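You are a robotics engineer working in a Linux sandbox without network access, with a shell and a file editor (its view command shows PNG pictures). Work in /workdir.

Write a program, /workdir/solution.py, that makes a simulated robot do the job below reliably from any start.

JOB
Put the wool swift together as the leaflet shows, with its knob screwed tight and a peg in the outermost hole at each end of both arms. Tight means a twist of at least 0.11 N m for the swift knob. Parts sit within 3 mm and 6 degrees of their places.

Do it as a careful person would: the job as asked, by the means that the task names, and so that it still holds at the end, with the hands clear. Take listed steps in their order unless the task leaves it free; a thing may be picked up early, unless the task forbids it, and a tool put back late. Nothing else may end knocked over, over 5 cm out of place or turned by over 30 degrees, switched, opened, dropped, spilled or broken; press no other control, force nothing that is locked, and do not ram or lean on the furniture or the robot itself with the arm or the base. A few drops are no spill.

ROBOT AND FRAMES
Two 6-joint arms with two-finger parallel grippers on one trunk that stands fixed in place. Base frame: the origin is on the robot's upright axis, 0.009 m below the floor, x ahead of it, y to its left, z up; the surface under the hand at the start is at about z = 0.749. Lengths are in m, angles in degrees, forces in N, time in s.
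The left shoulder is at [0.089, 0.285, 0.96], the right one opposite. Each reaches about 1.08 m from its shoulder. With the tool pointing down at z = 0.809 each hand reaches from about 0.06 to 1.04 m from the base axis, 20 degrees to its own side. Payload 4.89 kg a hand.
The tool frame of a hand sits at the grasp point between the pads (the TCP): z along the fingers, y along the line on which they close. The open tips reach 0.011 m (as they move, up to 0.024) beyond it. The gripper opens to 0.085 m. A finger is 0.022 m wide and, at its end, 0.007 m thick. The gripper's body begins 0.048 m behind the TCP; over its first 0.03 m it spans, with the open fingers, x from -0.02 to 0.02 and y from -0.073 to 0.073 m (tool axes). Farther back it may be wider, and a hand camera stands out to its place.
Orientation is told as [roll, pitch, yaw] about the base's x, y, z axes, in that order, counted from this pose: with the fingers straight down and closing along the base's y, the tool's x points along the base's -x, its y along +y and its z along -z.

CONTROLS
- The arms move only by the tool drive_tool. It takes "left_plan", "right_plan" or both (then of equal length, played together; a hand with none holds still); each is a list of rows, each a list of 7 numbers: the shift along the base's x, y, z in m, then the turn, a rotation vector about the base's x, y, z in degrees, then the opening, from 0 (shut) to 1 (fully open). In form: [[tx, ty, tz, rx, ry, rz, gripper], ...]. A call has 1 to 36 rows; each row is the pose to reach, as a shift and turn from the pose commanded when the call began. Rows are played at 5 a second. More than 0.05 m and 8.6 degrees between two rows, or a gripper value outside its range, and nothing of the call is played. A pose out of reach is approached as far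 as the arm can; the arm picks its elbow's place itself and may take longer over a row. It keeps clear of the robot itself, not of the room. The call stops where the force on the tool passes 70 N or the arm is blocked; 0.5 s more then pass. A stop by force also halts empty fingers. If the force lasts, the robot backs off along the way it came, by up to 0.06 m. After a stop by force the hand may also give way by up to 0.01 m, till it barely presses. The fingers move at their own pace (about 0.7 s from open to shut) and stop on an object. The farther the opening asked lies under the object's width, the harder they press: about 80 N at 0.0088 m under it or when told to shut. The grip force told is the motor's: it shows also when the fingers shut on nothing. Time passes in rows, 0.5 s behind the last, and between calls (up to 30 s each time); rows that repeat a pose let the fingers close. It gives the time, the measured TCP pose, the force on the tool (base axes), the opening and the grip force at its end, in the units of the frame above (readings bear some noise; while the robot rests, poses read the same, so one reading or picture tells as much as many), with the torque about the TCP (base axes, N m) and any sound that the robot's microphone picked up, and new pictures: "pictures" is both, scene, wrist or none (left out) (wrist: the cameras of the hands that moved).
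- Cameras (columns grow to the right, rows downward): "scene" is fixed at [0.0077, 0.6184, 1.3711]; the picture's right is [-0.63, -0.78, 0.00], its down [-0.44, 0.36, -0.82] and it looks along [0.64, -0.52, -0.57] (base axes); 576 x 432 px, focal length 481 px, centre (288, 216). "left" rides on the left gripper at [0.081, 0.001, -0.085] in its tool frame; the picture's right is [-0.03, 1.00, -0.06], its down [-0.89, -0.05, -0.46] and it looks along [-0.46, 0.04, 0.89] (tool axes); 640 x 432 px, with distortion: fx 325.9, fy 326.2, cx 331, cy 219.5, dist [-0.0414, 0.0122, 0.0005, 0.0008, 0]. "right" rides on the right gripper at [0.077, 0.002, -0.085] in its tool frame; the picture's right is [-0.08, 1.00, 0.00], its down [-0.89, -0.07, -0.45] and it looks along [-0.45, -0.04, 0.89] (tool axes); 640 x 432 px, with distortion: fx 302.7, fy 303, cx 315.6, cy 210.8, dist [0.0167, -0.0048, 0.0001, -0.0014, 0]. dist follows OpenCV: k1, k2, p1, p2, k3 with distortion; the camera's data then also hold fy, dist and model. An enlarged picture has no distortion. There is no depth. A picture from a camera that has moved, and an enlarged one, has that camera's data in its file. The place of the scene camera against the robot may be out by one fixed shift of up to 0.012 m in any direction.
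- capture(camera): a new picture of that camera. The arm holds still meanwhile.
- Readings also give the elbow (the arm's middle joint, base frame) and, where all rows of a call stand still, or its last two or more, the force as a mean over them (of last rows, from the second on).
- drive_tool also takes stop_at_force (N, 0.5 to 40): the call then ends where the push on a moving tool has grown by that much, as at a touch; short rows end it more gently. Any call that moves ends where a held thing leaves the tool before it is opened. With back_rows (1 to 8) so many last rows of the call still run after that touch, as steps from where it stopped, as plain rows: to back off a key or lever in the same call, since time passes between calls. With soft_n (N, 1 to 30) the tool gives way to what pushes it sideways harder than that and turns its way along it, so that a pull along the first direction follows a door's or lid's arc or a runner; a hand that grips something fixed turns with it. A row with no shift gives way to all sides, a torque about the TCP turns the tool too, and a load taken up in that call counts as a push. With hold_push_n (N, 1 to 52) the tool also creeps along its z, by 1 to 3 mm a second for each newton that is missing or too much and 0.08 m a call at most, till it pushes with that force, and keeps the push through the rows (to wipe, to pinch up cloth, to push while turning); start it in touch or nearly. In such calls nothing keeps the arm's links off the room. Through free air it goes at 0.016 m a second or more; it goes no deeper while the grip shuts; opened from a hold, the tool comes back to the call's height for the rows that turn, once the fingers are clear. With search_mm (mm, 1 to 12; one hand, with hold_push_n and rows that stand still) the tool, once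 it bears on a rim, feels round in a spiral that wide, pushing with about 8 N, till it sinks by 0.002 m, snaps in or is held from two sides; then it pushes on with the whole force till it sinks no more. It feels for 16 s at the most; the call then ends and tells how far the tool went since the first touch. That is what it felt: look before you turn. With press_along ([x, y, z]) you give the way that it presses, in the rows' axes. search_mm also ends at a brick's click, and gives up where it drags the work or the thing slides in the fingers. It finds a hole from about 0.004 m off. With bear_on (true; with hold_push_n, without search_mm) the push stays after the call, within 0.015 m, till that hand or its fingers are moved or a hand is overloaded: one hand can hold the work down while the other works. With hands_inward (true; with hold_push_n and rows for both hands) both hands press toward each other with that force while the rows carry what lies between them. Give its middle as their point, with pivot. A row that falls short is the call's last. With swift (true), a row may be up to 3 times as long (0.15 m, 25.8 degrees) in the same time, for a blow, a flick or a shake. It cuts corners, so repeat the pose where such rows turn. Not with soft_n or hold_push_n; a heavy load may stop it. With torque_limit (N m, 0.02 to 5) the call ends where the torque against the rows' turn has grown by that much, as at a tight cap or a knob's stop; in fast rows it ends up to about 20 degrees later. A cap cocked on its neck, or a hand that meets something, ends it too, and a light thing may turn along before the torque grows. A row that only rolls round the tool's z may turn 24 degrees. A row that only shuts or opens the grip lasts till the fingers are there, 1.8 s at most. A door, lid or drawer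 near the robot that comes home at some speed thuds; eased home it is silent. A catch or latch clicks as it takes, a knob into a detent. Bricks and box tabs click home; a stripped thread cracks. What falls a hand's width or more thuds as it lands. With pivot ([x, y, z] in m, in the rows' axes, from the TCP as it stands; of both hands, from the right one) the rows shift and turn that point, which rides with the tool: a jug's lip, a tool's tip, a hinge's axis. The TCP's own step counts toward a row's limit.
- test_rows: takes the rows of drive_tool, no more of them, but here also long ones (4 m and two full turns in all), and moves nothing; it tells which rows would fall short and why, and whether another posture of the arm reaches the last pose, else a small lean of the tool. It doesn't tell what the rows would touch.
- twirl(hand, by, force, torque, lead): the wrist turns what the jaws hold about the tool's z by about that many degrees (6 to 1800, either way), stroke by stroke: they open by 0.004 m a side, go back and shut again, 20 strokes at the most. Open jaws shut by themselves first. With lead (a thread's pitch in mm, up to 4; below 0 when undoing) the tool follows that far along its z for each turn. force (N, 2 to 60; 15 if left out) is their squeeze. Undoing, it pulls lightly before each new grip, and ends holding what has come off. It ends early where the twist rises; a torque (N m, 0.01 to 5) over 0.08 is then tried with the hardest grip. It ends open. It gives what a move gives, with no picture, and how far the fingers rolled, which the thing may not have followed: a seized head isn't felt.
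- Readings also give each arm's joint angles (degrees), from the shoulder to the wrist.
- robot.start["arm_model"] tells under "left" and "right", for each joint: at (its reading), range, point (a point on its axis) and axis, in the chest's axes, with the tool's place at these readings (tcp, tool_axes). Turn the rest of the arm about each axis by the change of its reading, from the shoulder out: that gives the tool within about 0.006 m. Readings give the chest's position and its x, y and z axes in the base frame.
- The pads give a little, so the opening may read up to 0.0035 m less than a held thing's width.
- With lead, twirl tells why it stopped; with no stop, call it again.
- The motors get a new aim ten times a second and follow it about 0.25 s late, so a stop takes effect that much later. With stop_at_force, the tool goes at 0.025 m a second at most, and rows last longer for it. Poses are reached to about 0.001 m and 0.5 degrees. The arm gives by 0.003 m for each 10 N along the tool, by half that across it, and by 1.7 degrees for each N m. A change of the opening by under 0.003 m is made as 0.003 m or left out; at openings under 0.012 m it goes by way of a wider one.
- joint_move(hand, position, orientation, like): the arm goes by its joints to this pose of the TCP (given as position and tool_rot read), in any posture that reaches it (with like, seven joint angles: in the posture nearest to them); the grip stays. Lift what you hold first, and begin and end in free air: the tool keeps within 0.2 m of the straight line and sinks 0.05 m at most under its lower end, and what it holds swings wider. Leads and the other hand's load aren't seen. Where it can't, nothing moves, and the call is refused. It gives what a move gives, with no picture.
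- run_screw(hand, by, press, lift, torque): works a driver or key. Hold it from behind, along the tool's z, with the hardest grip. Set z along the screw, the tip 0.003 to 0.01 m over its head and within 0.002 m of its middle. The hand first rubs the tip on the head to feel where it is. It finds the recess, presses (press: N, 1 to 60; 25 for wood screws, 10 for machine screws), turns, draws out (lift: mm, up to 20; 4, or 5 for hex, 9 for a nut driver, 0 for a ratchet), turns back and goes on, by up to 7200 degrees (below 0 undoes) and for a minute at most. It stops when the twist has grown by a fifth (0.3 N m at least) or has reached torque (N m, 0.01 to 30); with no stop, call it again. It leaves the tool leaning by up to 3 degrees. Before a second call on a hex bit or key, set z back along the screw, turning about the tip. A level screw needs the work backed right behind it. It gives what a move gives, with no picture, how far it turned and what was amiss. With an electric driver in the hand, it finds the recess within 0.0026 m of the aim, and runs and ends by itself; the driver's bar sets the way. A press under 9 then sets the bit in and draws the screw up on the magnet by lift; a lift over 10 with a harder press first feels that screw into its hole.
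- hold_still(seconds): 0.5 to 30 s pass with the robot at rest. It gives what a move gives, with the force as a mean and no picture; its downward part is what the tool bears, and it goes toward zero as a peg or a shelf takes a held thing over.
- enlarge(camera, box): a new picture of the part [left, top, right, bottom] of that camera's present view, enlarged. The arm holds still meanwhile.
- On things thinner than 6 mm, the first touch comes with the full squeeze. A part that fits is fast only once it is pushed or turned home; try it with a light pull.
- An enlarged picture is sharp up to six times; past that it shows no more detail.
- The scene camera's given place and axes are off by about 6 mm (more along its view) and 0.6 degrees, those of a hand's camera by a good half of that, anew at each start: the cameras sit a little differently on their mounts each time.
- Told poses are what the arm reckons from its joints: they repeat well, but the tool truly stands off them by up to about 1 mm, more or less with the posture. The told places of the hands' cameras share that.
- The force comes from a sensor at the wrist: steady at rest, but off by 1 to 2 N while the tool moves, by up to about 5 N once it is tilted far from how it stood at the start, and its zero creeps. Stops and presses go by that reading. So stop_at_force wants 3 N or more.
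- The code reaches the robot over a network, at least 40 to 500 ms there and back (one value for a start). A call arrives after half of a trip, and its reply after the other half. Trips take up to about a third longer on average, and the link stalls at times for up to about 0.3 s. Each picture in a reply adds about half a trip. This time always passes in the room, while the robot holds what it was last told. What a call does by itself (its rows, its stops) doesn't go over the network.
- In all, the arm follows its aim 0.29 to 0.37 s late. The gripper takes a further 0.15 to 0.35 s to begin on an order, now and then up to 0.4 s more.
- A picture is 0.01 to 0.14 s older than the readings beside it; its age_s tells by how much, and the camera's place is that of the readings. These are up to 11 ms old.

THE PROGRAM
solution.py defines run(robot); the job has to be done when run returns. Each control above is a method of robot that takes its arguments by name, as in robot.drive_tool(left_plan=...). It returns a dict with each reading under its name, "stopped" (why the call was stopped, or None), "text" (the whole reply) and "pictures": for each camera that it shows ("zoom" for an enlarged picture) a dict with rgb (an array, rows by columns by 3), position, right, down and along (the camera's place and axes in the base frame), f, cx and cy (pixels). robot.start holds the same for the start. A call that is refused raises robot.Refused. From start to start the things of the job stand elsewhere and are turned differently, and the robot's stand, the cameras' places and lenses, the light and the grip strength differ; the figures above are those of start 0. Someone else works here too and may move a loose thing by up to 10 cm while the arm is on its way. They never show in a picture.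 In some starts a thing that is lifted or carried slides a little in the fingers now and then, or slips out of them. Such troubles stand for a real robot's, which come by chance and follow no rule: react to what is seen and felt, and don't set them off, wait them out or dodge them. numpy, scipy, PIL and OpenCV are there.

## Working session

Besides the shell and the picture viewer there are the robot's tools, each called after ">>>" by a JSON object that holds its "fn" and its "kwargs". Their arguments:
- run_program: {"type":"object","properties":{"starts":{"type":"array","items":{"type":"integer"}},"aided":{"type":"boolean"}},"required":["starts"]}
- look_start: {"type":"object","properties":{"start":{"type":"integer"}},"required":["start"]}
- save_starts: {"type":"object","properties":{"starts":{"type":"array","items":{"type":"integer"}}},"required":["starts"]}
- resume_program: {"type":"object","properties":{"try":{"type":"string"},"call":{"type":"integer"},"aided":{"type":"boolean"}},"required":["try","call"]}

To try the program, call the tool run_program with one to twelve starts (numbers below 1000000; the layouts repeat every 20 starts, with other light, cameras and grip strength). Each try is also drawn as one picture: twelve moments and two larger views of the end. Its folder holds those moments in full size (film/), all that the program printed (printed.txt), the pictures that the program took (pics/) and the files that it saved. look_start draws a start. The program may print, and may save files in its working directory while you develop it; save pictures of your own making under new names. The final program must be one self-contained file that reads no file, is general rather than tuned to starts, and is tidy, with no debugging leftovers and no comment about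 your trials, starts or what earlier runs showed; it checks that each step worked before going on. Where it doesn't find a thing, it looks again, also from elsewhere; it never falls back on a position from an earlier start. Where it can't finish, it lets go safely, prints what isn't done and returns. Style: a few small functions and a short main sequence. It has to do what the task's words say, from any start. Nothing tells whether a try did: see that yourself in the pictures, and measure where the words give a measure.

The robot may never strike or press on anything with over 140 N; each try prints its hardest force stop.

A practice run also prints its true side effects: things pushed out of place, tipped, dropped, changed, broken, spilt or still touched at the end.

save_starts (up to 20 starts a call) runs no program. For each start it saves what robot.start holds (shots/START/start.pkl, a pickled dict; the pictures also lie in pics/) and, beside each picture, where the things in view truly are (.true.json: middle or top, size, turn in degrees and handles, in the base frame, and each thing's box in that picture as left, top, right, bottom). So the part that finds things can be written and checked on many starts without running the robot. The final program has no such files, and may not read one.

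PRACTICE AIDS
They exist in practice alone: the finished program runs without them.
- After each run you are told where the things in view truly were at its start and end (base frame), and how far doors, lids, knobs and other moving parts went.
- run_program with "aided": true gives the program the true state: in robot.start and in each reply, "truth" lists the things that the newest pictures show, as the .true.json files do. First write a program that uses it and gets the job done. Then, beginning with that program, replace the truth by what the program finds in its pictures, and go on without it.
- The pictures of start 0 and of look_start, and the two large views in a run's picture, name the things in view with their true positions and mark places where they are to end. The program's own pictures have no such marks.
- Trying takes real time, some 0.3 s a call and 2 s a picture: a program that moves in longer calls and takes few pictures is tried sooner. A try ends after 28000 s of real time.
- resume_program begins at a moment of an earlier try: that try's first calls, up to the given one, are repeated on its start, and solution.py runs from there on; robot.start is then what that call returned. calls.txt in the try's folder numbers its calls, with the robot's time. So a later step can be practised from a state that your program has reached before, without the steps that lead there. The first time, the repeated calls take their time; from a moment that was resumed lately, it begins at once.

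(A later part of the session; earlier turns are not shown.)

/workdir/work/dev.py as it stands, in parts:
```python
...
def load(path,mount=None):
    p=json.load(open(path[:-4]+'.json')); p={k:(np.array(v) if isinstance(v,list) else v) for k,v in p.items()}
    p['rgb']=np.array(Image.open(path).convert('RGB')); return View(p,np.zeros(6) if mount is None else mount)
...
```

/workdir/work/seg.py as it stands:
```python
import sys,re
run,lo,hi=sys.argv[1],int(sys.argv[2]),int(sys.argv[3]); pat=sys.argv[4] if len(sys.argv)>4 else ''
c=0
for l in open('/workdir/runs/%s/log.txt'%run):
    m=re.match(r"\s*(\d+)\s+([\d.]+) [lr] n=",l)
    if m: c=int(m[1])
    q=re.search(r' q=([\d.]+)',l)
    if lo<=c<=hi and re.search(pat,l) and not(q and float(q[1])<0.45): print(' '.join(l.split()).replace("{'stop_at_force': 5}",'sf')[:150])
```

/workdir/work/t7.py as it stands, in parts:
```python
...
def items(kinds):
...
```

>>> {"fn": "run_program", "kwargs": {"starts": [175,176,177,178,179,180,181,182,183,184,185,186]}}

```text
start 175: the program ran to its end; ended at 1421 s after 708 calls; force stops 0; side effects: none; picture: runs/061_start175/film.png
truly, at the start (base frame, m): 
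truly, at the end (base frame, m): swift spindle foot middle [0.655, -0.046, 0.795], turned 35.0 degrees; swift cross foot middle [0.655, -0.046, 0.757], turned -55.0 degrees; swift spacer middle [0.655, -0.046, 0.785], turned 41.0 degrees; swift arm middle [0.655, -0.047, 0.816], turned -101.0 degrees; swift arm middle [0.655, -0.047, 0.816], turned 169.0 degrees; swift washer middle [0.655, -0.046, 0.827], turned 27.0 degrees; swift washer middle [0.654, -0.046, 0.805], turned -162.0 degrees; swift peg middle [0.692, 0.147, 0.865], turned 36.0 degrees; swift peg middle [0.849, -0.082, 0.865], turned -174.0 degrees; swift peg middle [0.461, -0.01, 0.865], turned -114.0 degrees; swift peg middle [0.619, -0.24, 0.865], turned -26.0 degrees; swift knob middle [0.655, -0.046, 0.842], turned 114.0 degrees; swift peg block middle [0.525, -0.548, 0.759], turned -126.0 degrees; washer rest middle [0.82, 0.07, 0.758], turned -91.0 degrees
Trouble: the cross foot is no longer where it was.

start 176: the program ran to its end; ended at 1281 s after 665 calls; force stops 0; side effects: none; picture: runs/061_start176/film.png
truly, at the start (base frame, m): 
truly, at the end (base frame, m): swift spindle foot middle [0.644, -0.071, 0.794], turned 58.0 degrees; swift cross foot middle [0.644, -0.071, 0.758], turned -32.0 degrees; swift spacer middle [0.644, -0.071, 0.785], turned 147.0 degrees; swift arm middle [0.644, -0.072, 0.815], turned 104.0 degrees; swift arm middle [0.643, -0.072, 0.815], turned -166.0 degrees; swift washer middle [0.644, -0.071, 0.826], turned 85.0 degrees; swift washer middle [0.644, -0.072, 0.805], turned -150.0 degrees; swift peg middle [0.689, -0.258, 0.863], turned 104.0 degrees; swift peg middle [0.83, -0.027, 0.863], turned -29.0 degrees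; swift peg middle [0.457, -0.116, 0.863], turned -39.0 degrees; swift peg middle [0.598, 0.115, 0.863], turned 70.0 degrees; swift knob middle [0.644, -0.071, 0.841], turned 122.0 degrees; swift peg block middle [0.727, -0.467, 0.76], turned -97.0 degrees; washer rest middle [0.76, 0.15, 0.759], turned -123.0 degrees; wool swift leaflet middle [0.986, -0.249, 0.872], turned -98.0 degrees

start 177: the program ran to its end; ended at 1296 s after 705 calls; force stops 0; side effects: none; picture: runs/061_start177/film.png
truly, at the start (base frame, m): 
truly, at the end (base frame, m): swift spindle foot middle [0.66, -0.193, 0.788], turned 130.0 degrees; swift cross foot middle [0.659, -0.193, 0.75], turned 40.0 degrees; swift spacer middle [0.66, -0.194, 0.779], turned -38.0 degrees; swift arm middle [0.659, -0.193, 0.81], turned 175.0 degrees; swift arm middle [0.66, -0.193, 0.81], turned 85.0 degrees; swift washer middle [0.66, -0.193, 0.821], turned 60.0 degrees; swift washer middle [0.66, -0.193, 0.799], turned -120.0 degrees; swift peg middle [0.46, -0.177, 0.86], turned 172.0 degrees; swift peg middle [0.676, 0.007, 0.86], turned -1.0 degrees; swift peg middle [0.644, -0.392, 0.86], turned -82.0 degrees; swift peg middle [0.859, -0.209, 0.86], turned -169.0 degrees; swift knob middle [0.66, -0.193, 0.837], turned 127.0 degrees

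start 178: the program ran to its end; ended at 2095 s after 899 calls; force stops 0; side effects: none; picture: runs/061_start178/film.png
truly, at the start (base frame, m): 
truly, at the end (base frame, m): swift spindle foot middle [0.61, -0.064, 0.796], turned -33.0 degrees; swift cross foot middle [0.61, -0.064, 0.758], turned -123.0 degrees; swift spacer middle [0.61, -0.064, 0.787], turned -42.0 degrees; swift arm middle [0.609, -0.064, 0.819], turned -169.0 degrees; swift arm middle [0.609, -0.064, 0.818], turned 101.0 degrees; swift washer middle [0.705, -0.028, 0.75], turned 128.0 degrees; swift peg middle [0.784, -0.211, 0.814], turned -31.0 degrees; swift peg middle [0.79, -0.264, 0.814], turned 133.0 degrees; swift peg middle [0.796, -0.317, 0.814], turned 115.0 degrees; swift peg middle [0.802, -0.371, 0.814], turned -63.0 degrees; swift knob middle [0.528, -0.264, 0.759], turned -93.0 degrees; swift peg block middle [0.793, -0.291, 0.759], turned -83.0 degrees; washer rest middle [0.831, 0.402, 0.758], turned -111.0 degrees
Trouble: the washer slipped out of the fingers.
Trouble: no washer was seen.
Trouble: no washer was seen.
Trouble: the washer lies too close to the swift.
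Trouble: no washer was seen.
Trouble: the washer lies too close to the swift.
Trouble: the washer lies too close to the swift.
Trouble: no washer was seen.
Trouble: no washer was seen.
Trouble: the washer lies too close to the swift.
Trouble: the washer lies too close to the swift.
Trouble: the washer lies too close to the swift.
Not done:
- fit the washer
- fit the knob
- tighten the knob
- set all four pegs

start 179: the program ran to its end; ended at 1606 s after 803 calls; force stops 0; side effects: none; picture: runs/061_start179/film.png
truly, at the start (base frame, m): 
truly, at the end (base frame, m): swift spindle foot middle [0.586, -0.191, 0.785], turned 40.0 degrees; swift cross foot middle [0.586, -0.191, 0.751], turned -50.0 degrees; swift spacer middle [0.586, -0.191, 0.777], turned 81.0 degrees; swift arm middle [0.586, -0.191, 0.805], turned -95.0 degrees; swift arm middle [0.586, -0.191, 0.805], turned 175.0 degrees; swift washer middle [0.586, -0.192, 0.815], turned -158.0 degrees; swift washer middle [0.586, -0.192, 0.795], turned -165.0 degrees; swift peg middle [0.602, -0.01, 0.85], turned 101.0 degrees; swift peg middle [0.767, -0.207, 0.85], turned -91.0 degrees; swift peg middle [0.405, -0.174, 0.85], turned -18.0 degrees; swift peg middle [0.57, -0.371, 0.85], turned -19.0 degrees; swift knob middle [0.586, -0.191, 0.829], turned 23.0 degrees; washer rest middle [0.755, 0.248, 0.751], turned -65.0 degrees; swift peg block middle [0.754, -0.47, 0.752], turned -59.0 degrees
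Trouble: the cross foot is no longer where it was.

start 180: the program ran to its end; ended at 1299 s after 608 calls; force stops 0; side effects: none; picture: runs/061_start180/film.png
truly, at the start (base frame, m): swift spindle foot middle [0.688, 0.1, 0.794], turned -26.0 degrees; swift cross foot middle [0.519, -0.234, 0.759], turned -66.0 degrees; swift spacer middle [0.565, 0.293, 0.765], turned -63.0 degrees; swift arm middle [0.518, 0.228, 0.757], turned -87.0 degrees; swift arm middle [0.431, 0.226, 0.757], turned -77.0 degrees; swift washer middle [0.67, 0.458, 0.767], turned 47.0 degrees; swift washer middle [0.713, 0.418, 0.767], turned -151.0 degrees; swift peg middle [0.72, -0.071, 0.81], turned 72.0 degrees; swift peg middle [0.742, -0.115, 0.81], turned 171.0 degrees; swift peg middle [0.764, -0.159, 0.81], turned 30.0 degrees; swift peg middle [0.785, -0.202, 0.81], turned -33.0 degrees; swift knob middle [0.448, -0.024, 0.76], turned -113.0 degrees; washer rest middle [0.691, 0.438, 0.759], turned -43.0 degrees; swift peg block middle [0.753, -0.137, 0.76], turned -64.0 degrees
truly, at the end (base frame, m): swift spindle foot middle [0.586, -0.209, 0.794], turned -68.0 degrees; swift cross foot middle [0.586, -0.209, 0.759], turned 23.0 degrees; swift spacer middle [0.586, -0.209, 0.785], turned -116.0 degrees; swift arm middle [0.587, -0.209, 0.814], turned 158.0 degrees; swift arm middle [0.587, -0.209, 0.814], turned -112.0 degrees; swift washer middle [0.586, -0.209, 0.824], turned 11.0 degrees; swift washer middle [0.586, -0.209, 0.804], turned -81.0 degrees; swift peg middle [0.414, -0.139, 0.861], turned 115.0 degrees; swift peg middle [0.759, -0.278, 0.861], turned -93.0 degrees; swift peg middle [0.517, -0.382, 0.861], turned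 43.0 degrees; swift peg middle [0.657, -0.036, 0.861], turned -82.0 degrees; swift knob middle [0.586, -0.209, 0.839], turned 86.0 degrees; washer rest middle [0.691, 0.438, 0.759], turned -43.0 degrees; swift peg block middle [0.753, -0.137, 0.76], turned -64.0 degrees

start 181: the program ran to its end; ended at 3915 s after 1639 calls; force stops 0; side effects: none; picture: runs/061_start181/film.png
truly, at the start (base frame, m): 
truly, at the end (base frame, m): swift spindle foot middle [0.606, -0.226, 0.795], turned 126.0 degrees; swift cross foot middle [0.606, -0.226, 0.756], turned -143.0 degrees; swift spacer middle [0.607, -0.226, 0.785], turned 8.0 degrees; swift arm middle [0.606, -0.226, 0.817], turned 177.0 degrees; swift arm middle [0.606, -0.226, 0.817], turned 88.0 degrees; swift washer middle [0.606, -0.226, 0.828], turned 40.0 degrees; swift peg middle [0.402, -0.216, 0.868], turned -163.0 degrees; swift peg middle [0.612, -0.023, 0.868], turned -20.0 degrees; swift peg middle [0.809, -0.236, 0.868], turned 16.0 degrees; swift knob middle [0.606, -0.226, 0.844], turned -79.0 degrees; washer rest middle [0.713, 0.467, 0.757], turned -109.0 degrees; swift peg block middle [0.798, -0.085, 0.758], turned -78.0 degrees
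Trouble: the upper arm slipped out of the fingers.
Trouble: no peg was seen.
Trouble: no peg was seen.
Trouble: no peg was seen.
Trouble: no peg was seen.
Trouble: no peg was seen.
Trouble: no peg was seen.
Trouble: no peg was seen.
Trouble: no peg was seen.
Trouble: no peg was seen.
Trouble: no peg was seen.
Trouble: no peg was seen.
Not done:
- set all four pegs

start 182: the program ran to its end; ended at 1190 s after 605 calls; force stops 0; side effects: none; picture: runs/061_start182/film.png
truly, at the start (base frame, m): 
truly, at the end (base frame, m): swift spindle foot middle [0.681, -0.143, 0.797], turned 124.0 degrees; swift cross foot middle [0.68, -0.143, 0.758], turned 34.0 degrees; swift spacer middle [0.681, -0.143, 0.787], turned 56.0 degrees; swift arm middle [0.681, -0.143, 0.819], turned -11.0 degrees; swift arm middle [0.681, -0.143, 0.819], turned 79.0 degrees; swift washer middle [0.681, -0.143, 0.83], turned 16.0 degrees; swift washer middle [0.68, -0.143, 0.808], turned -108.0 degrees; swift peg middle [0.882, -0.183, 0.871], turned -86.0 degrees; swift peg middle [0.641, -0.345, 0.87], turned -82.0 degrees; swift peg middle [0.721, 0.058, 0.87], turned -168.0 degrees; swift peg middle [0.479, -0.104, 0.871], turned 85.0 degrees; swift knob middle [0.681, -0.143, 0.847], turned 43.0 degrees; swift peg block middle [0.823, -0.358, 0.76], turned -121.0 degrees

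start 183: the program ran to its end; ended at 1297 s after 727 calls; force stops 0; side effects: none; picture: runs/061_start183/film.png
truly, at the start (base frame, m): 
truly, at the end (base frame, m): swift spindle foot middle [0.612, -0.208, 0.79], turned 80.0 degrees; swift cross foot middle [0.612, -0.208, 0.754], turned 170.0 degrees; swift spacer middle [0.612, -0.209, 0.781], turned 151.0 degrees; swift arm middle [0.612, -0.208, 0.811], turned 126.0 degrees; swift arm middle [0.612, -0.208, 0.811], turned -144.0 degrees; swift washer middle [0.612, -0.208, 0.821], turned 106.0 degrees; swift washer middle [0.612, -0.209, 0.8], turned -156.0 degrees; swift peg middle [0.458, -0.319, 0.858], turned 17.0 degrees; swift peg middle [0.767, -0.097, 0.858], turned -11.0 degrees; swift peg middle [0.5, -0.054, 0.858], turned 129.0 degrees; swift peg middle [0.724, -0.362, 0.858], turned -39.0 degrees; swift knob middle [0.612, -0.208, 0.836], turned 60.0 degrees; swift peg block middle [0.813, -0.259, 0.755], turned -95.0 degrees; washer rest middle [0.716, 0.362, 0.754], turned -101.0 degrees
Trouble: the spacer is no longer where it was.

start 184: the program ran to its end; ended at 1544 s after 716 calls; force stops 0; side effects: none; picture: runs/061_start184/film.png
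truly, at the start (base frame, m): 
truly, at the end (base frame, m): swift spindle foot middle [0.557, 0.007, 0.782], turned -40.0 degrees; swift cross foot middle [0.557, 0.007, 0.745], turned 51.0 degrees; swift spacer middle [0.558, 0.007, 0.772], turned -63.0 degrees; swift arm middle [0.558, 0.008, 0.803], turned -175.0 degrees; swift arm middle [0.558, 0.008, 0.803], turned 95.0 degrees; swift washer middle [0.558, 0.007, 0.813], turned -126.0 degrees; swift washer middle [0.557, 0.007, 0.792], turned -116.0 degrees; swift peg middle [0.542, 0.201, 0.851], turned 140.0 degrees; swift peg middle [0.364, -0.008, 0.851], turned 139.0 degrees; swift peg middle [0.573, -0.186, 0.851], turned -160.0 degrees; swift knob middle [0.557, 0.007, 0.829], turned -18.0 degrees; swift peg block middle [0.67, -0.213, 0.746], turned -128.0 degrees; washer rest middle [0.797, 0.355, 0.745], turned -77.0 degrees

start 185: the program ran to its end; ended at 2582 s after 1413 calls; force stops 0; side effects: sw peg1 on the floor; picture: runs/061_start185/film.png
truly, at the start (base frame, m): 
truly, at the end (base frame, m): swift spindle foot middle [0.606, -0.122, 0.777], turned -176.0 degrees; swift cross foot middle [0.606, -0.122, 0.744], turned 94.0 degrees; swift spacer middle [0.606, -0.122, 0.769], turned 135.0 degrees; swift arm middle [0.605, -0.123, 0.797], turned -119.0 degrees; swift arm middle [0.605, -0.123, 0.797], turned -29.0 degrees; swift washer middle [0.606, -0.122, 0.807], turned -144.0 degrees; swift peg middle [0.681, 0.055, 0.742], turned 0.0 degrees; swift peg middle [0.242, -0.085, 0.002], turned -169.0 degrees; swift peg middle [0.762, -0.211, 0.832], turned -23.0 degrees; swift peg middle [0.637, -0.021, 0.755], turned -132.0 degrees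; swift knob middle [0.606, -0.122, 0.82], turned -90.0 degrees; washer rest middle [0.853, 0.154, 0.744], turned -97.0 degrees; swift peg block middle [0.817, -0.373, 0.745], turned -97.0 degrees
Trouble: the arm end was not seen where it should be.
Trouble: the peg is no longer where it was.
Trouble: no peg was seen.
Trouble: the arm end was not seen where it should be.
Trouble: the arm end was not seen where it should be.
Trouble: the arm end was not seen where it should be.
Trouble: the arm end was not seen where it should be.
Trouble: the arm end was not seen where it should be.
Trouble: the arm end was not seen where it should be.
Trouble: the arm end was not seen where it should be.
Trouble: the arm end was not seen where it should be.
Trouble: the arm end was not seen where it should be.
Not done:
- set all four pegs

start 186: the program ran to its end; ended at 1309 s after 700 calls; force stops 0; side effects: none; picture: runs/061_start186/film.png
truly, at the start (base frame, m): 
truly, at the end (base frame, m): swift spindle foot middle [0.635, -0.025, 0.79], turned -130.0 degrees; swift cross foot middle [0.635, -0.025, 0.753], turned 140.0 degrees; swift spacer middle [0.635, -0.025, 0.781], turned 69.0 degrees; swift arm middle [0.636, -0.024, 0.811], turned 96.0 degrees; swift arm middle [0.636, -0.024, 0.811], turned -175.0 degrees; swift washer middle [0.636, -0.025, 0.821], turned -117.0 degrees; swift washer middle [0.636, -0.025, 0.8], turned 75.0 degrees; swift peg middle [0.654, -0.217, 0.859], turned -102.0 degrees; swift peg middle [0.829, -0.007, 0.859], turned -170.0 degrees; swift peg middle [0.443, -0.042, 0.859], turned -129.0 degrees; swift peg middle [0.617, 0.168, 0.859], turned 59.0 degrees; swift knob middle [0.635, -0.025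, 0.837], turned 51.0 degrees
```

View /workdir/runs/061_start181/film.png

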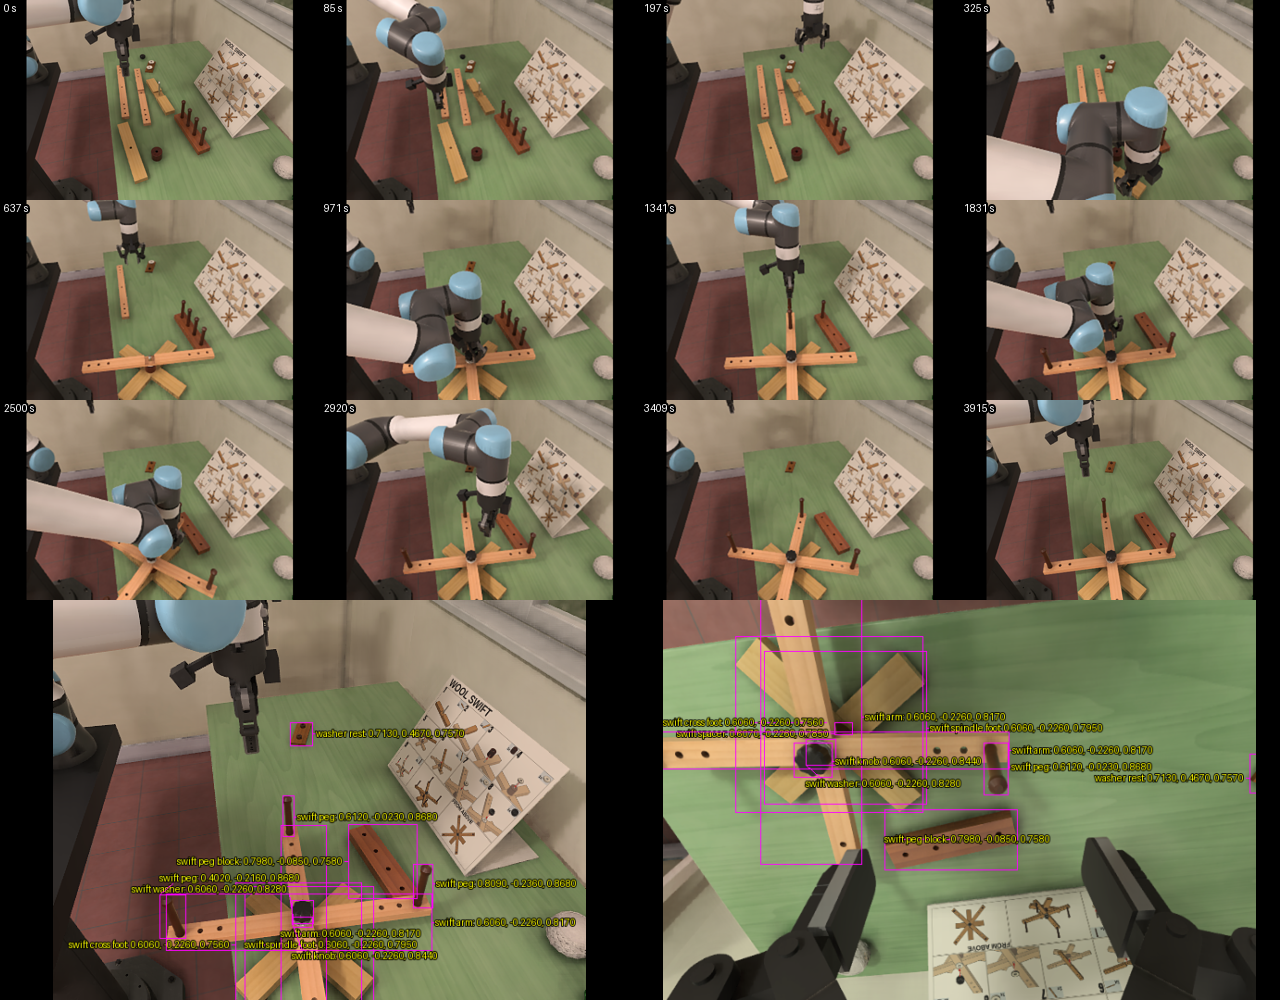

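```bash
cd /workdir && ls runs/061_start185 runs/061_start185/pics | head -20; ls runs/061_start185/pics | wc -l; head -c 1500 runs/061_start185/calls.txt; grep -n -i "thud\|sound" runs/061_start18[15]/calls.txt | cut -c1-200 | head
```

```text
runs/061_start185:
calls.txt
film
film.png
pics
printed.txt
solution.py

runs/061_start185/pics:
000_left.json
000_left.png
000_right.json
000_right.png
000_scene.json
000_scene.png
005_left.json
005_left.png
007_left.json
007_left.png
010_left.json
1042
1 3.4 s drive_tool
2 6.4 s drive_tool
3 8.4 s drive_tool
4 8.6 s capture
5 11.4 s drive_tool
6 11.6 s capture
7 13.8 s drive_tool
8 13.9 s capture
9 15.9 s drive_tool
10 16.2 s capture
11 18.9 s drive_tool
12 19.1 s capture
13 21.1 s drive_tool
14 21.3 s capture
15 23.9 s drive_tool
16 25.9 s drive_tool
17 26.1 s capture
18 28.8 s drive_tool
19 29.1 s capture
20 31.2 s drive_tool
21 31.4 s capture
22 33.4 s drive_tool
23 33.6 s capture
24 36.5 s drive_tool
25 36.7 s capture
26 38.6 s drive_tool
27 38.9 s capture
28 41.4 s drive_tool
29 53.5 s drive_tool
30 53.8 s enlarge
31 56.2 s drive_tool
32 56.4 s enlarge
33 58.4 s drive_tool
34 58.6 s enlarge
35 62.2 s drive_tool
36 62.5 s enlarge
37 66.1 s drive_tool
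38 66.3 s enlarge
39 69.9 s drive_tool
40 70.1 s enlarge
41 73.8 s drive_tool
42 74.0 s enlarge
43 76.0 s drive_tool
44 76.2 s enlarge
45 78.8 s drive_tool
46 83.8 s drive_tool
47 87.9 s drive_tool
48 88.1 s enlarge
49 90.6 s drive_tool
50 90.9 s enlarge
51 92.9 s drive_tool
52 93.1 s enlarge
53 96.7 s drive_tool
54 96.9 s enlarge
55 100.5 s drive_tool
56 100.8 s enlarge
57 104.4 s drive_tool
58 104.6 s enlarge
59 108.2 s drive_tool
60 108.5 s enlarge
61 110.6 s drive_tool
62 110.8 s enlarge
63 113.5 s drive_tool
64 116.8 s drive_tool
65 127.8 s drive_tool
66 128.0 s enlarge
67 130.0 s drive_tool
68 130.2 s enlarge
69 133.0 s drive_tool
70 137.1 s drive_tool
71 140.5 s drive_tool
72 140.7 s enlarge
73 142.6 s drive_tool
74 142.8 s enlarge
75 145.6 s drive_tool
76 148.9 s dr
```

```bash
cd /workdir && cat > work/sheet.py <<'E'
import sys,glob,os,json,numpy as np,cv2
from PIL import Image
run,a,b=sys.argv[1],int(sys.argv[2]),int(sys.argv[3]); step=int(sys.argv[4]) if len(sys.argv)>4 else 1
fs=sorted(glob.glob('/workdir/runs/%s/pics/*.png'%run),key=lambda f:int(os.path.basename(f).split('_')[0]))
fs=[f for f in fs if a<=int(os.path.basename(f).split('_')[0])<=b][::step]
C=int(os.environ.get('C',8)); W=int(os.environ.get('W',200)); H=W*27//40
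ims=[]
for f in fs:
    im=cv2.resize(np.array(Image.open(f).convert('RGB')),(W,H),interpolation=cv2.INTER_AREA); cv2.putText(im,os.path.basename(f)[:-4].split('_')[0],(2,12),0,0.45,(255,255,0),1); ims.append(im)
while len(ims)%C: ims.append(ims[0]*0)
Image.fromarray(np.vstack([np.hstack(ims[i:i+C]) for i in range(0,len(ims),C)])).save('/workdir/work/o.png'); print(len(fs))
E
for s in 178 181 185; do echo $s; awk '$4=="capture"{if($1-p>8)printf "%s(%ss) ",$1,$2; p=$1}' runs/061_start$s/calls.txt; echo; done
```

```text
178
361(810.6s) 411(925.8s) 471(1076.6s) 514(1168.6s) 574(1326.6s) 617(1422.8s) 660(1523.3s) 719(1673.2s) 770(1791.9s) 813(1894.8s) 856(1990.3s) 
181
290(671.8s) 699(1616.9s) 796(1859.2s) 883(2060.1s) 971(2267.7s) 1071(2515.3s) 1169(2755.2s) 1262(2985.3s) 1353(3205.8s) 1441(3412.0s) 1541(3667.7s) 
185
613(1199.0s) 722(1404.6s) 947(1855.5s) 1013(1957.6s) 1063(2034.8s) 1113(2112.9s) 1163(2190.7s) 1213(2269.0s) 1263(2345.8s) 1313(2423.1s) 1363(2500.1s) 
```

```bash
cd /workdir && python work/sheet.py 061_start181 600 700
```

```text
38
```

View /workdir/work/o.png

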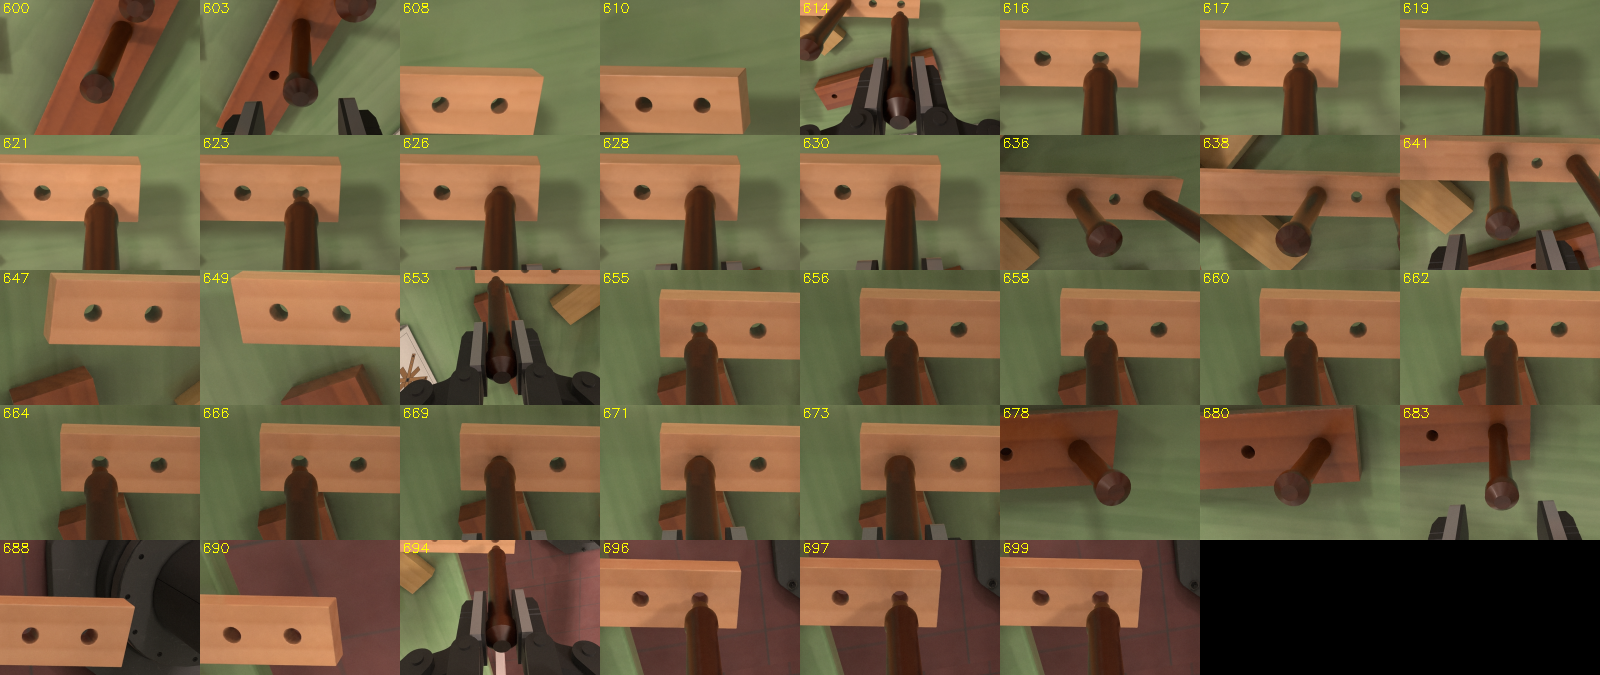

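```bash
cd /workdir && C=6 W=260 python work/sheet.py 061_start181 704 770
```

```text
28
```

View /workdir/work/o.png

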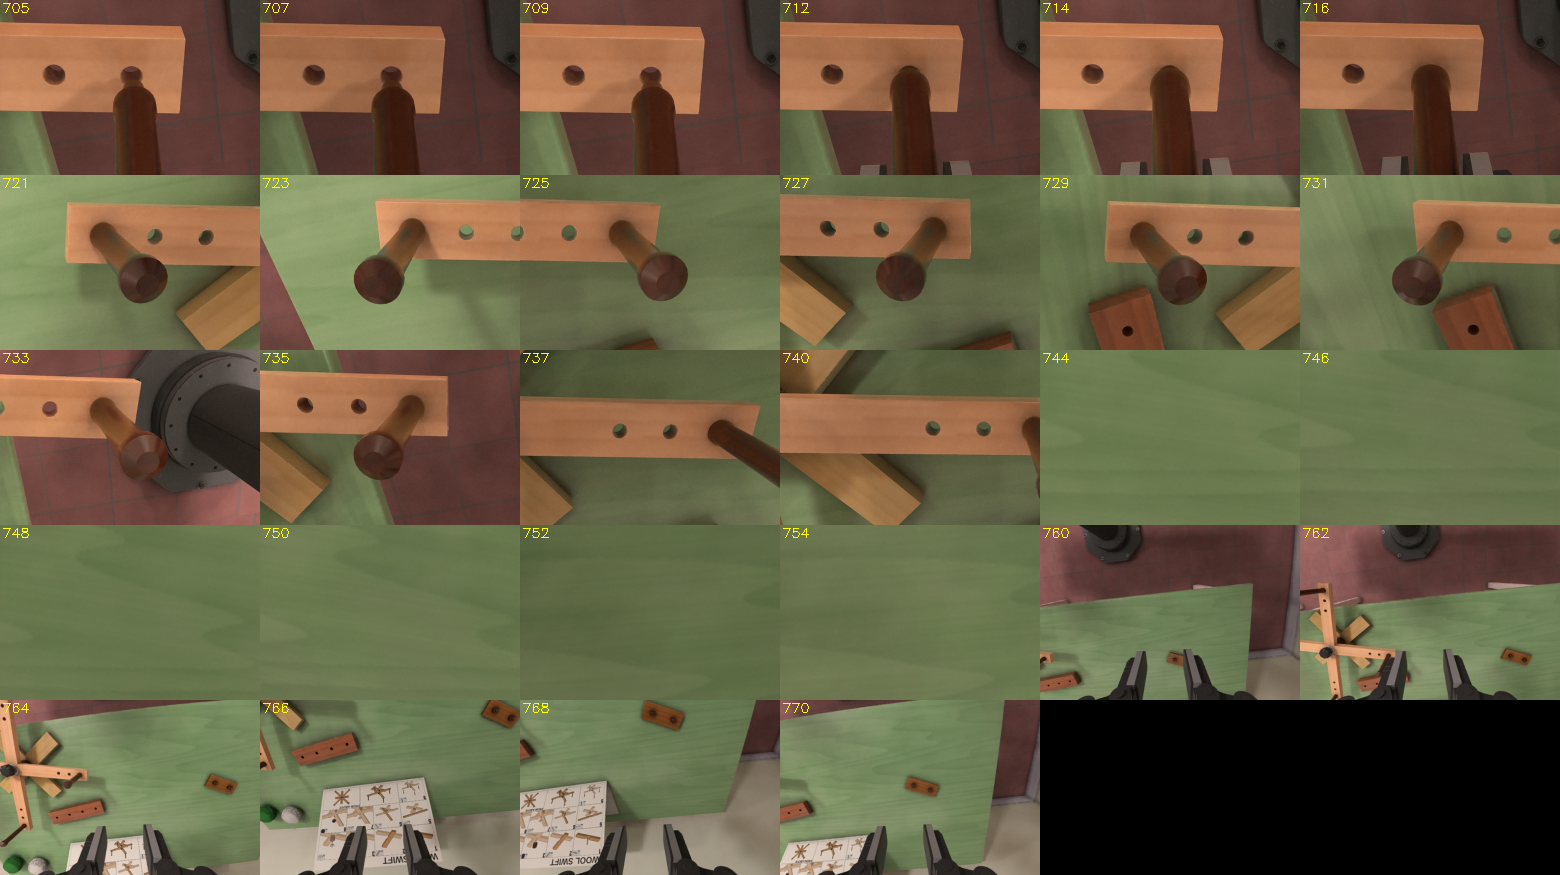

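```bash
cd /workdir && C=8 W=200 python work/sheet.py 061_start185 545 645
```

```text
39
```

View /workdir/work/o.png

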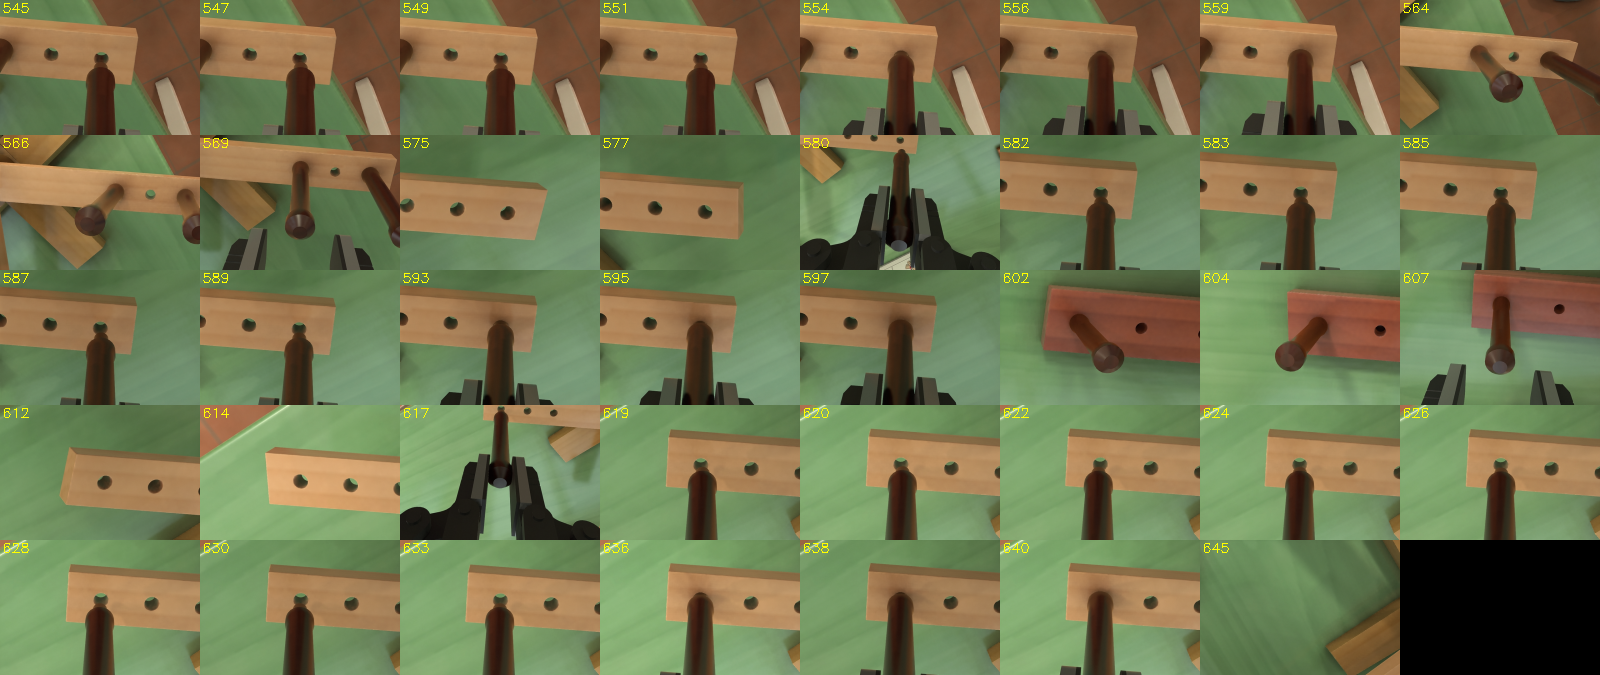

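```bash
cd /workdir && sed -n 565,613p runs/061_start185/calls.txt | tr '\n' ';'; echo; ls runs/061_start185/pics/ | grep png | awk -F_ '$1>=630 && $1<=675' | tr '\n' ' '; for i in 633 636 638 640; do python -c "
import json,glob;d=json.load(open(glob.glob('runs/061_start185/pics/${i}_*.json')[0]));print(d['position'],d['along'])"; done; python work/seg.py 054_start107 772 784 | grep -v FIT | cut -c1-160
```

```text
565 1129.3 s enlarge;566 1131.3 s drive_tool;567 1131.5 s enlarge;568 1133.4 s drive_tool;569 1133.6 s enlarge;570 1135.6 s drive_tool;571 1135.8 s enlarge;572 1137.7 s drive_tool;573 1138.0 s enlarge;574 1140.0 s drive_tool;575 1140.2 s enlarge;576 1142.1 s drive_tool;577 1142.3 s enlarge;578 1143.7 s drive_tool;579 1147.9 s drive_tool;580 1148.1 s enlarge;581 1150.2 s drive_tool;582 1150.4 s enlarge;583 1152.5 s drive_tool;584 1152.8 s enlarge;585 1154.7 s drive_tool;586 1156.9 s drive_tool;587 1158.3 s drive_tool;588 1161.9 s drive_tool;589 1162.1 s enlarge;590 1163.7 s drive_tool;591 1164.0 s enlarge;592 1166.5 s drive_tool;593 1166.7 s enlarge;594 1168.3 s drive_tool;595 1168.5 s enlarge;596 1171.3 s drive_tool;597 1171.5 s enlarge;598 1173.0 s drive_tool;599 1173.2 s enlarge;600 1179.6 s drive_tool;601 1179.8 s enlarge;602 1182.1 s drive_tool;603 1182.3 s enlarge;604 1184.2 s drive_tool;605 1184.4 s enlarge;606 1186.6 s drive_tool;607 1189.4 s drive_tool;608 1189.7 s enlarge;609 1191.7 s drive_tool;610 1193.3 s drive_tool;611 1197.0 s drive_tool;612 1198.8 s drive_tool;613 1199.0 s capture;
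630_zoom.png 633_zoom.png 636_zoom.png 638_zoom.png 640_zoom.png 645_zoom.png 647_zoom.png 649_zoom.png 651_zoom.png 653_zoom.png 655_zoom.png 657_zoom.png 659_zoom.png 661_zoom.png 664_zoom.png 669_left.png 672_left.png 674_left.png [0.4236, -0.2078, 1.0081] [0.3094, -0.2606, -0.9145]
[0.4237, -0.2078, 0.9923] [0.3089, -0.2609, -0.9146]
[0.424, -0.2079, 0.9902] [0.3091, -0.2605, -0.9146]
[0.4239, -0.2078, 0.9871] [0.3096, -0.2607, -0.9144]
772 1483.3 r n=4 [ 0.8611 -0.0748 0.9297] [-0.1, 0.1, 94.1] w16.5 F [ 0.2 -0.9 0.3] Tz 0.02
TRUTH swift peg [0.861, -0.075, 0.886] 179.0 0 [0.83, 0.941]
774 1484.8 r n=1 [ 0.861 -0.0749 0.9295] [-0.1, 0.1, 94.1] w16.5 F [ 0.2 -0.9 0.4] Tz 0.03
TRUTH swift peg [0.861, -0.075, 0.871] 179.0 0 [0.816, 0.926]
775 1489.1 r n=17 [ 0.8611 -0.0747 0.915 ] [-0.1, 0.1, 94.1] w16.5 F [-0.2 -0.7 0.9] Tz 0.03 sf
TRUTH swift peg [0.861, -0.075, 0.868] 179.0 0 [0.812, 0.923]
777 1491.5 r n=5 [ 0.8612 -0.0747 0.9114] [-0.1, 0.1, 94.1] w16.5 F [-0.4 -0.6 0.8] Tz 0.03 sf
TRUTH swift peg [0.861, -0.074, 0.865] 179.0 0 [0.809, 0.92]
779 1493.8 r n=5 [ 0.8611 -0.0748 0.9084] [-0.1, 0.1, 94.1] w16.5 F [-0.5 -0.8 1. ] Tz 0.04 sf
TRUTH swift peg [0.861, -0.074, 0.861] 179.0 0 [0.806, 0.916]
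781 1496.0 r n=4 [ 0.8612 -0.0748 0.9045] [-0.1, 0.1, 94.1] w16.5 F [-0.3 -0.5 1. ] Tz 0.04 sf
TRUTH swift spindle foot [0.662, -0.087, 0.789] 138.0 0 [0.742, 0.836]
TRUTH swift cross foot [0.662, -0.088, 0.752] 48.0 180 [0.742, 0.763]
TRUTH swift spacer [0.662, -0.088, 0.78] -31.0 0 [0.762, 0.797]
TRUTH swift arm [0.662, -0.087, 0.81] -138.0 2 [0.795, 0.826]
TRUTH swift arm [0.662, -0.087, 0.81] -48.0 178 [0.796, 0.824]
TRUTH swift washer [0.662, -0.088, 0.821] -104.0 177 [0.818, 0.824]
TRUTH swift washer [0.662, -0.088, 0.8] -33.0 1 [0.797, 0.802]
TRUTH swift peg [0.665, -0.315, 0.75] -33.0 89 [0.738, 0.763]
TRUTH swift peg [0.536, 0.057, 0.854] -124.0 2 [0.798, 0.909]
TRUTH swift peg [0.936, 0.095, 0.755] -158.0 85 [0.738, 0.771]
TRUTH swift knob [0.662, -0.087, 0.836] -178.0 0 [0.824, 0.847]
782 1498.0 r n=4 [ 0.8612 -0.0748 0.9046] [-0.1, 0.1, 94.1] w32.1 F [-0.4 -0.6 0.8] Tz 0.04
== set_peg 4 call 782
== locate peg peg call 782
MAP fallen peg [ 0.8162 -0.0099 0.7571] yaw 147 score 1.22
== find_fallen right fallen peg call 782
TRUTH swift spindle foot [0.659, -0.077, 0.789] 136.0 0 [0.742, 0.836]
TRUTH swift cross foot [0.659, -0.077, 0.752] 46.0 180 [0.742, 0.763]
TRUTH swift spacer [0.659, -0.077, 0.78] -35.0 0 [0.763, 0.797]
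TRUTH swift arm [0.658, -0.077, 0.81] 170.0 0 [0.802, 0.818]
TRUTH swift arm [0.659, -0.077, 0.811] -101.0 177 [0.791, 0.831]
TRUTH swift washer [0.659, -0.077, 0.821] -146.0 177 [0.817, 0.825]
TRUTH swift washer [0.659, -0.077, 0.799] -44.0 0 [0.797, 0.802]
TRUTH swift peg [0.696, 0.115, 0.848] 154.0 4 [0.792, 0.904]
TRUTH swift peg [0.949, 0.105, 0.75] 26.0 89 [0.738, 0.762]
TRUTH swift knob [0.659, -0.077, 0.836] -179.0 0 [0.824, 0.847]
SOUND thud
783 1500.3 r n=4 [ 0.8612 -0.0745 0.958 ] [-0.1, 0.1, 94.1] w32.1 F [ 0. -0.9 0.8] Tz 0.02
TRUTH swift peg [0.696, 0.114, 0.848] 154.0 3 [0.792, 0.903]
784 1503.4 r n=11 [ 0.8398 -0.093 0.9578] [-0.1, 0.0, 19.6] w32.1 F [-0.6 -0.5 0.2] Tz 0.04
```

```bash
cd /workdir && cat > solution.py <<'E'
import numpy as np
def show(r,tag):
    print(tag, r["time_s"], r["right_position"], r["right_width"], r["right_ft_force"], [v for k,v in r.items() if "sound" in k or "heard" in k])
    for t in r.get("truth") or []:
        if any(k in t["name"] for k in ("arm","swift peg","spindle","swift washer","knob")) and "block" not in t["name"]: print("   ",t["name"][6:], t["centre"], t["yaw"], t["tilt"], t["foot_top_z"])
def run(robot):
    r=robot.drive_tool(right_plan=[[0]*7],pictures="both"); show(r,"before")
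    r=robot.drive_tool(right_plan=[[0]*6+[0.031/0.085]]*4,pictures="both"); show(r,"released")
E
```

```text
(no output)
```

>>> {"fn": "resume_program", "kwargs": {"try": "061_start185", "call": 585, "aided": true}}

```text
start 185: the program ran to its end; ended at 1158 s after 2 calls; force stops 0; side effects: sw peg2 on the floor; picture: runs/062_start185/film.png
truly, at the start (base frame, m): 
truly, at the end (base frame, m): swift spindle foot middle [0.602, -0.122, 0.777], turned -176.0 degrees; swift cross foot middle [0.602, -0.121, 0.744], turned 94.0 degrees; swift spacer middle [0.602, -0.122, 0.769], turned 134.0 degrees; swift arm middle [0.601, -0.121, 0.797], turned -107.0 degrees; swift arm middle [0.601, -0.121, 0.797], turned -18.0 degrees; swift washer middle [0.602, -0.121, 0.807], turned -174.0 degrees; swift washer middle [0.602, -0.122, 0.787], turned -159.0 degrees; swift peg middle [0.654, 0.05, 0.833], turned -122.0 degrees; swift peg middle [0.772, -0.184, 0.848], turned -93.0 degrees; swift peg middle [0.423, -0.119, 0.729], turned 143.0 degrees; swift peg middle [0.512, -0.456, 0.742], turned -104.0 degrees; swift knob middle [0.602, -0.122, 0.82], turned -89.0 degrees; swift peg block middle [0.817, -0.374, 0.745], turned -97.0 degrees
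before 1155.7 [0.4899, -0.2558, 0.9044] 0.0152 [-1.7, -0.7, -0.2] []
    spindle foot [0.602, -0.119, 0.777] -176.0 0 [0.734, 0.82]
    arm [0.603, -0.119, 0.797] -130.0 1 [0.788, 0.806]
    arm [0.602, -0.119, 0.797] -40.0 179 [0.789, 0.804]
    washer [0.603, -0.119, 0.806] 178.0 1 [0.804, 0.809]
    washer [0.603, -0.12, 0.787] -174.0 0 [0.785, 0.789]
    peg [0.716, 0.017, 0.839] -115.0 1 [0.789, 0.89]
    peg [0.739, -0.233, 0.841] -15.0 1 [0.79, 0.892]
    peg [0.489, -0.255, 0.844] 155.0 0 [0.794, 0.895]
    knob [0.602, -0.119, 0.82] -90.0 0 [0.81, 0.83]
released 1158.2 [0.4899, -0.2558, 0.9044] 0.0311 [-1.4, -0.8, -0.5] []
    spindle foot [0.602, -0.121, 0.778] -176.0 0 [0.734, 0.821]
    arm [0.602, -0.121, 0.798] -123.0 3 [0.78, 0.815]
    arm [0.602, -0.12, 0.798] -33.0 179 [0.789, 0.807]
    washer [0.602, -0.12, 0.808] 175.0 1 [0.805, 0.81]
    washer [0.602, -0.121, 0.787] -169.0 2 [0.785, 0.79]
    peg [0.702, 0.028, 0.834] -138.0 6 [0.782, 0.886]
    peg [0.749, -0.214, 0.843] -103.0 4 [0.792, 0.895]
    peg [0.519, -0.424, 0.742] 76.0 89 [0.732, 0.752]
    knob [0.602, -0.121, 0.82] -89.0 0 [0.81, 0.831]
```

```bash
cd /workdir && cat > work/jolt_head.py <<'E'
import numpy as np
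def show(r,tag):
    s=[]
    for t in r.get("truth") or []:
        if any(k in t["name"] for k in ("arm","swift peg")) and "block" not in t["name"]: s.append("%s %s y%d t%d z%s"%(t["name"][6], [int(v*1000) for v in t["centre"][:2]] if 'peg' in t['name'] else '', t["yaw"], t["tilt"], [int(v*1000) for v in t["foot_top_z"]]))
    print(tag, r["right_position"][2], r["right_width"], r["right_finger_force"], r["right_ft_force"], r["right_wrist_torque"], *[v for k,v in r.items() if "sound" in k or "heard" in k], "|".join(s))
def mv(robot,dz,w,n=2,dx=0,dy=0):
    return robot.drive_tool(right_plan=[[dx*(i+1)/n/1000,dy*(i+1)/n/1000,dz*(i+1)/n/1000,0,0,0,w/85] for i in range(n)],pictures="scene")
E
cat work/jolt_head.py > solution.py; cat >> solution.py <<'E'
def run(robot):
    for w in (0,12.5,15.5,18.5,31):
        show(mv(robot,0,w,1),"w%s"%w)
E
```

```text
(no output)
```

>>> {"fn": "resume_program", "kwargs": {"try": "061_start185", "call": 585, "aided": true}}

```text
start 185: the program ran to its end; ended at 1163 s after 5 calls; force stops 0; side effects: none; picture: runs/063_start185/film.png
truly, at the start (base frame, m): 
truly, at the end (base frame, m): swift spindle foot middle [0.601, -0.127, 0.777], turned -175.0 degrees; swift cross foot middle [0.6, -0.127, 0.744], turned 95.0 degrees; swift spacer middle [0.6, -0.126, 0.769], turned 134.0 degrees; swift arm middle [0.601, -0.127, 0.797], turned -99.0 degrees; swift arm middle [0.601, -0.127, 0.797], turned -9.0 degrees; swift washer middle [0.601, -0.126, 0.806], turned -136.0 degrees; swift peg middle [0.641, 0.033, 0.847], turned 10.0 degrees; swift peg middle [0.744, -0.242, 0.742], turned -37.0 degrees; swift peg middle [0.805, -0.266, 0.742], turned 113.0 degrees; swift peg middle [0.655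, -0.363, 0.742], turned 104.0 degrees; swift knob middle [0.601, -0.127, 0.82], turned -88.0 degrees; swift peg block middle [0.817, -0.374, 0.745], turned -97.0 degrees
w0 0.9044 0.0152 90.4 [-1.7, -0.7, -0.2] [0.06, -0.23, -0.01] a  y-130 t1 z[788, 806]|a  y-40 t179 z[789, 804]|p [716, 17] y-115 t1 z[789, 890]|p [739, -233] y-15 t1 z[790, 892]|p [489, -255] y155 t0 z[794, 895]
w12.5 0.9044 0.0152 16.1 [-1.4, -0.4, -0.4] [0.04, -0.19, -0.01] a  y-130 t1 z[788, 806]|a  y-40 t179 z[789, 804]|p [716, 17] y-115 t1 z[789, 890]|p [739, -233] y-15 t1 z[790, 892]|p [489, -255] y155 t0 z[794, 895]
w15.5 0.9044 0.0152 0.0 [-1.3, -1.0, -0.3] [0.1, -0.17, -0.01] a  y-125 t0 z[789, 805]|a  y-35 t180 z[788, 806]|p [703, 26] y-79 t5 z[793, 895]|p [745, -224] y-140 t2 z[789, 891]|p [499, -265] y125 t2 z[790, 893]
w18.5 0.9043 0.0185 0.1 [-1.2, -0.5, -0.1] [0.04, -0.16, 0.0] thud a  y-102 t1 z[787, 806]|a  y-12 t179 z[785, 808]|p [648, 31] y7 t22 z[795, 897]|p [743, -234] y29 t129 z[734, 814]|p [805, -266] y113 t89 z[730, 754]|p [636, -316] y86 t45 z[734, 821]
w31 0.9044 0.0311 0.0 [-1.3, -1.1, -0.3] [0.12, -0.19, 0.0] a  y-99 t0 z[788, 805]|a  y-9 t180 z[789, 804]|p [641, 33] y10 t22 z[796, 898]|p [744, -242] y-37 t89 z[733, 751]|p [805, -266] y113 t89 z[730, 754]|p [655, -363] y104 t89 z[730, 754]
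```

```bash
cd /workdir && cat work/jolt_head.py > solution.py; cat >> solution.py <<'E'
def run(robot):
    for k in range(3):
        show(mv(robot,-1.2,0,2),"down")
    for w in (15.5,31,31):
        show(mv(robot,0,w,1),"w%s"%w)
E
```

```text
(no output)
```

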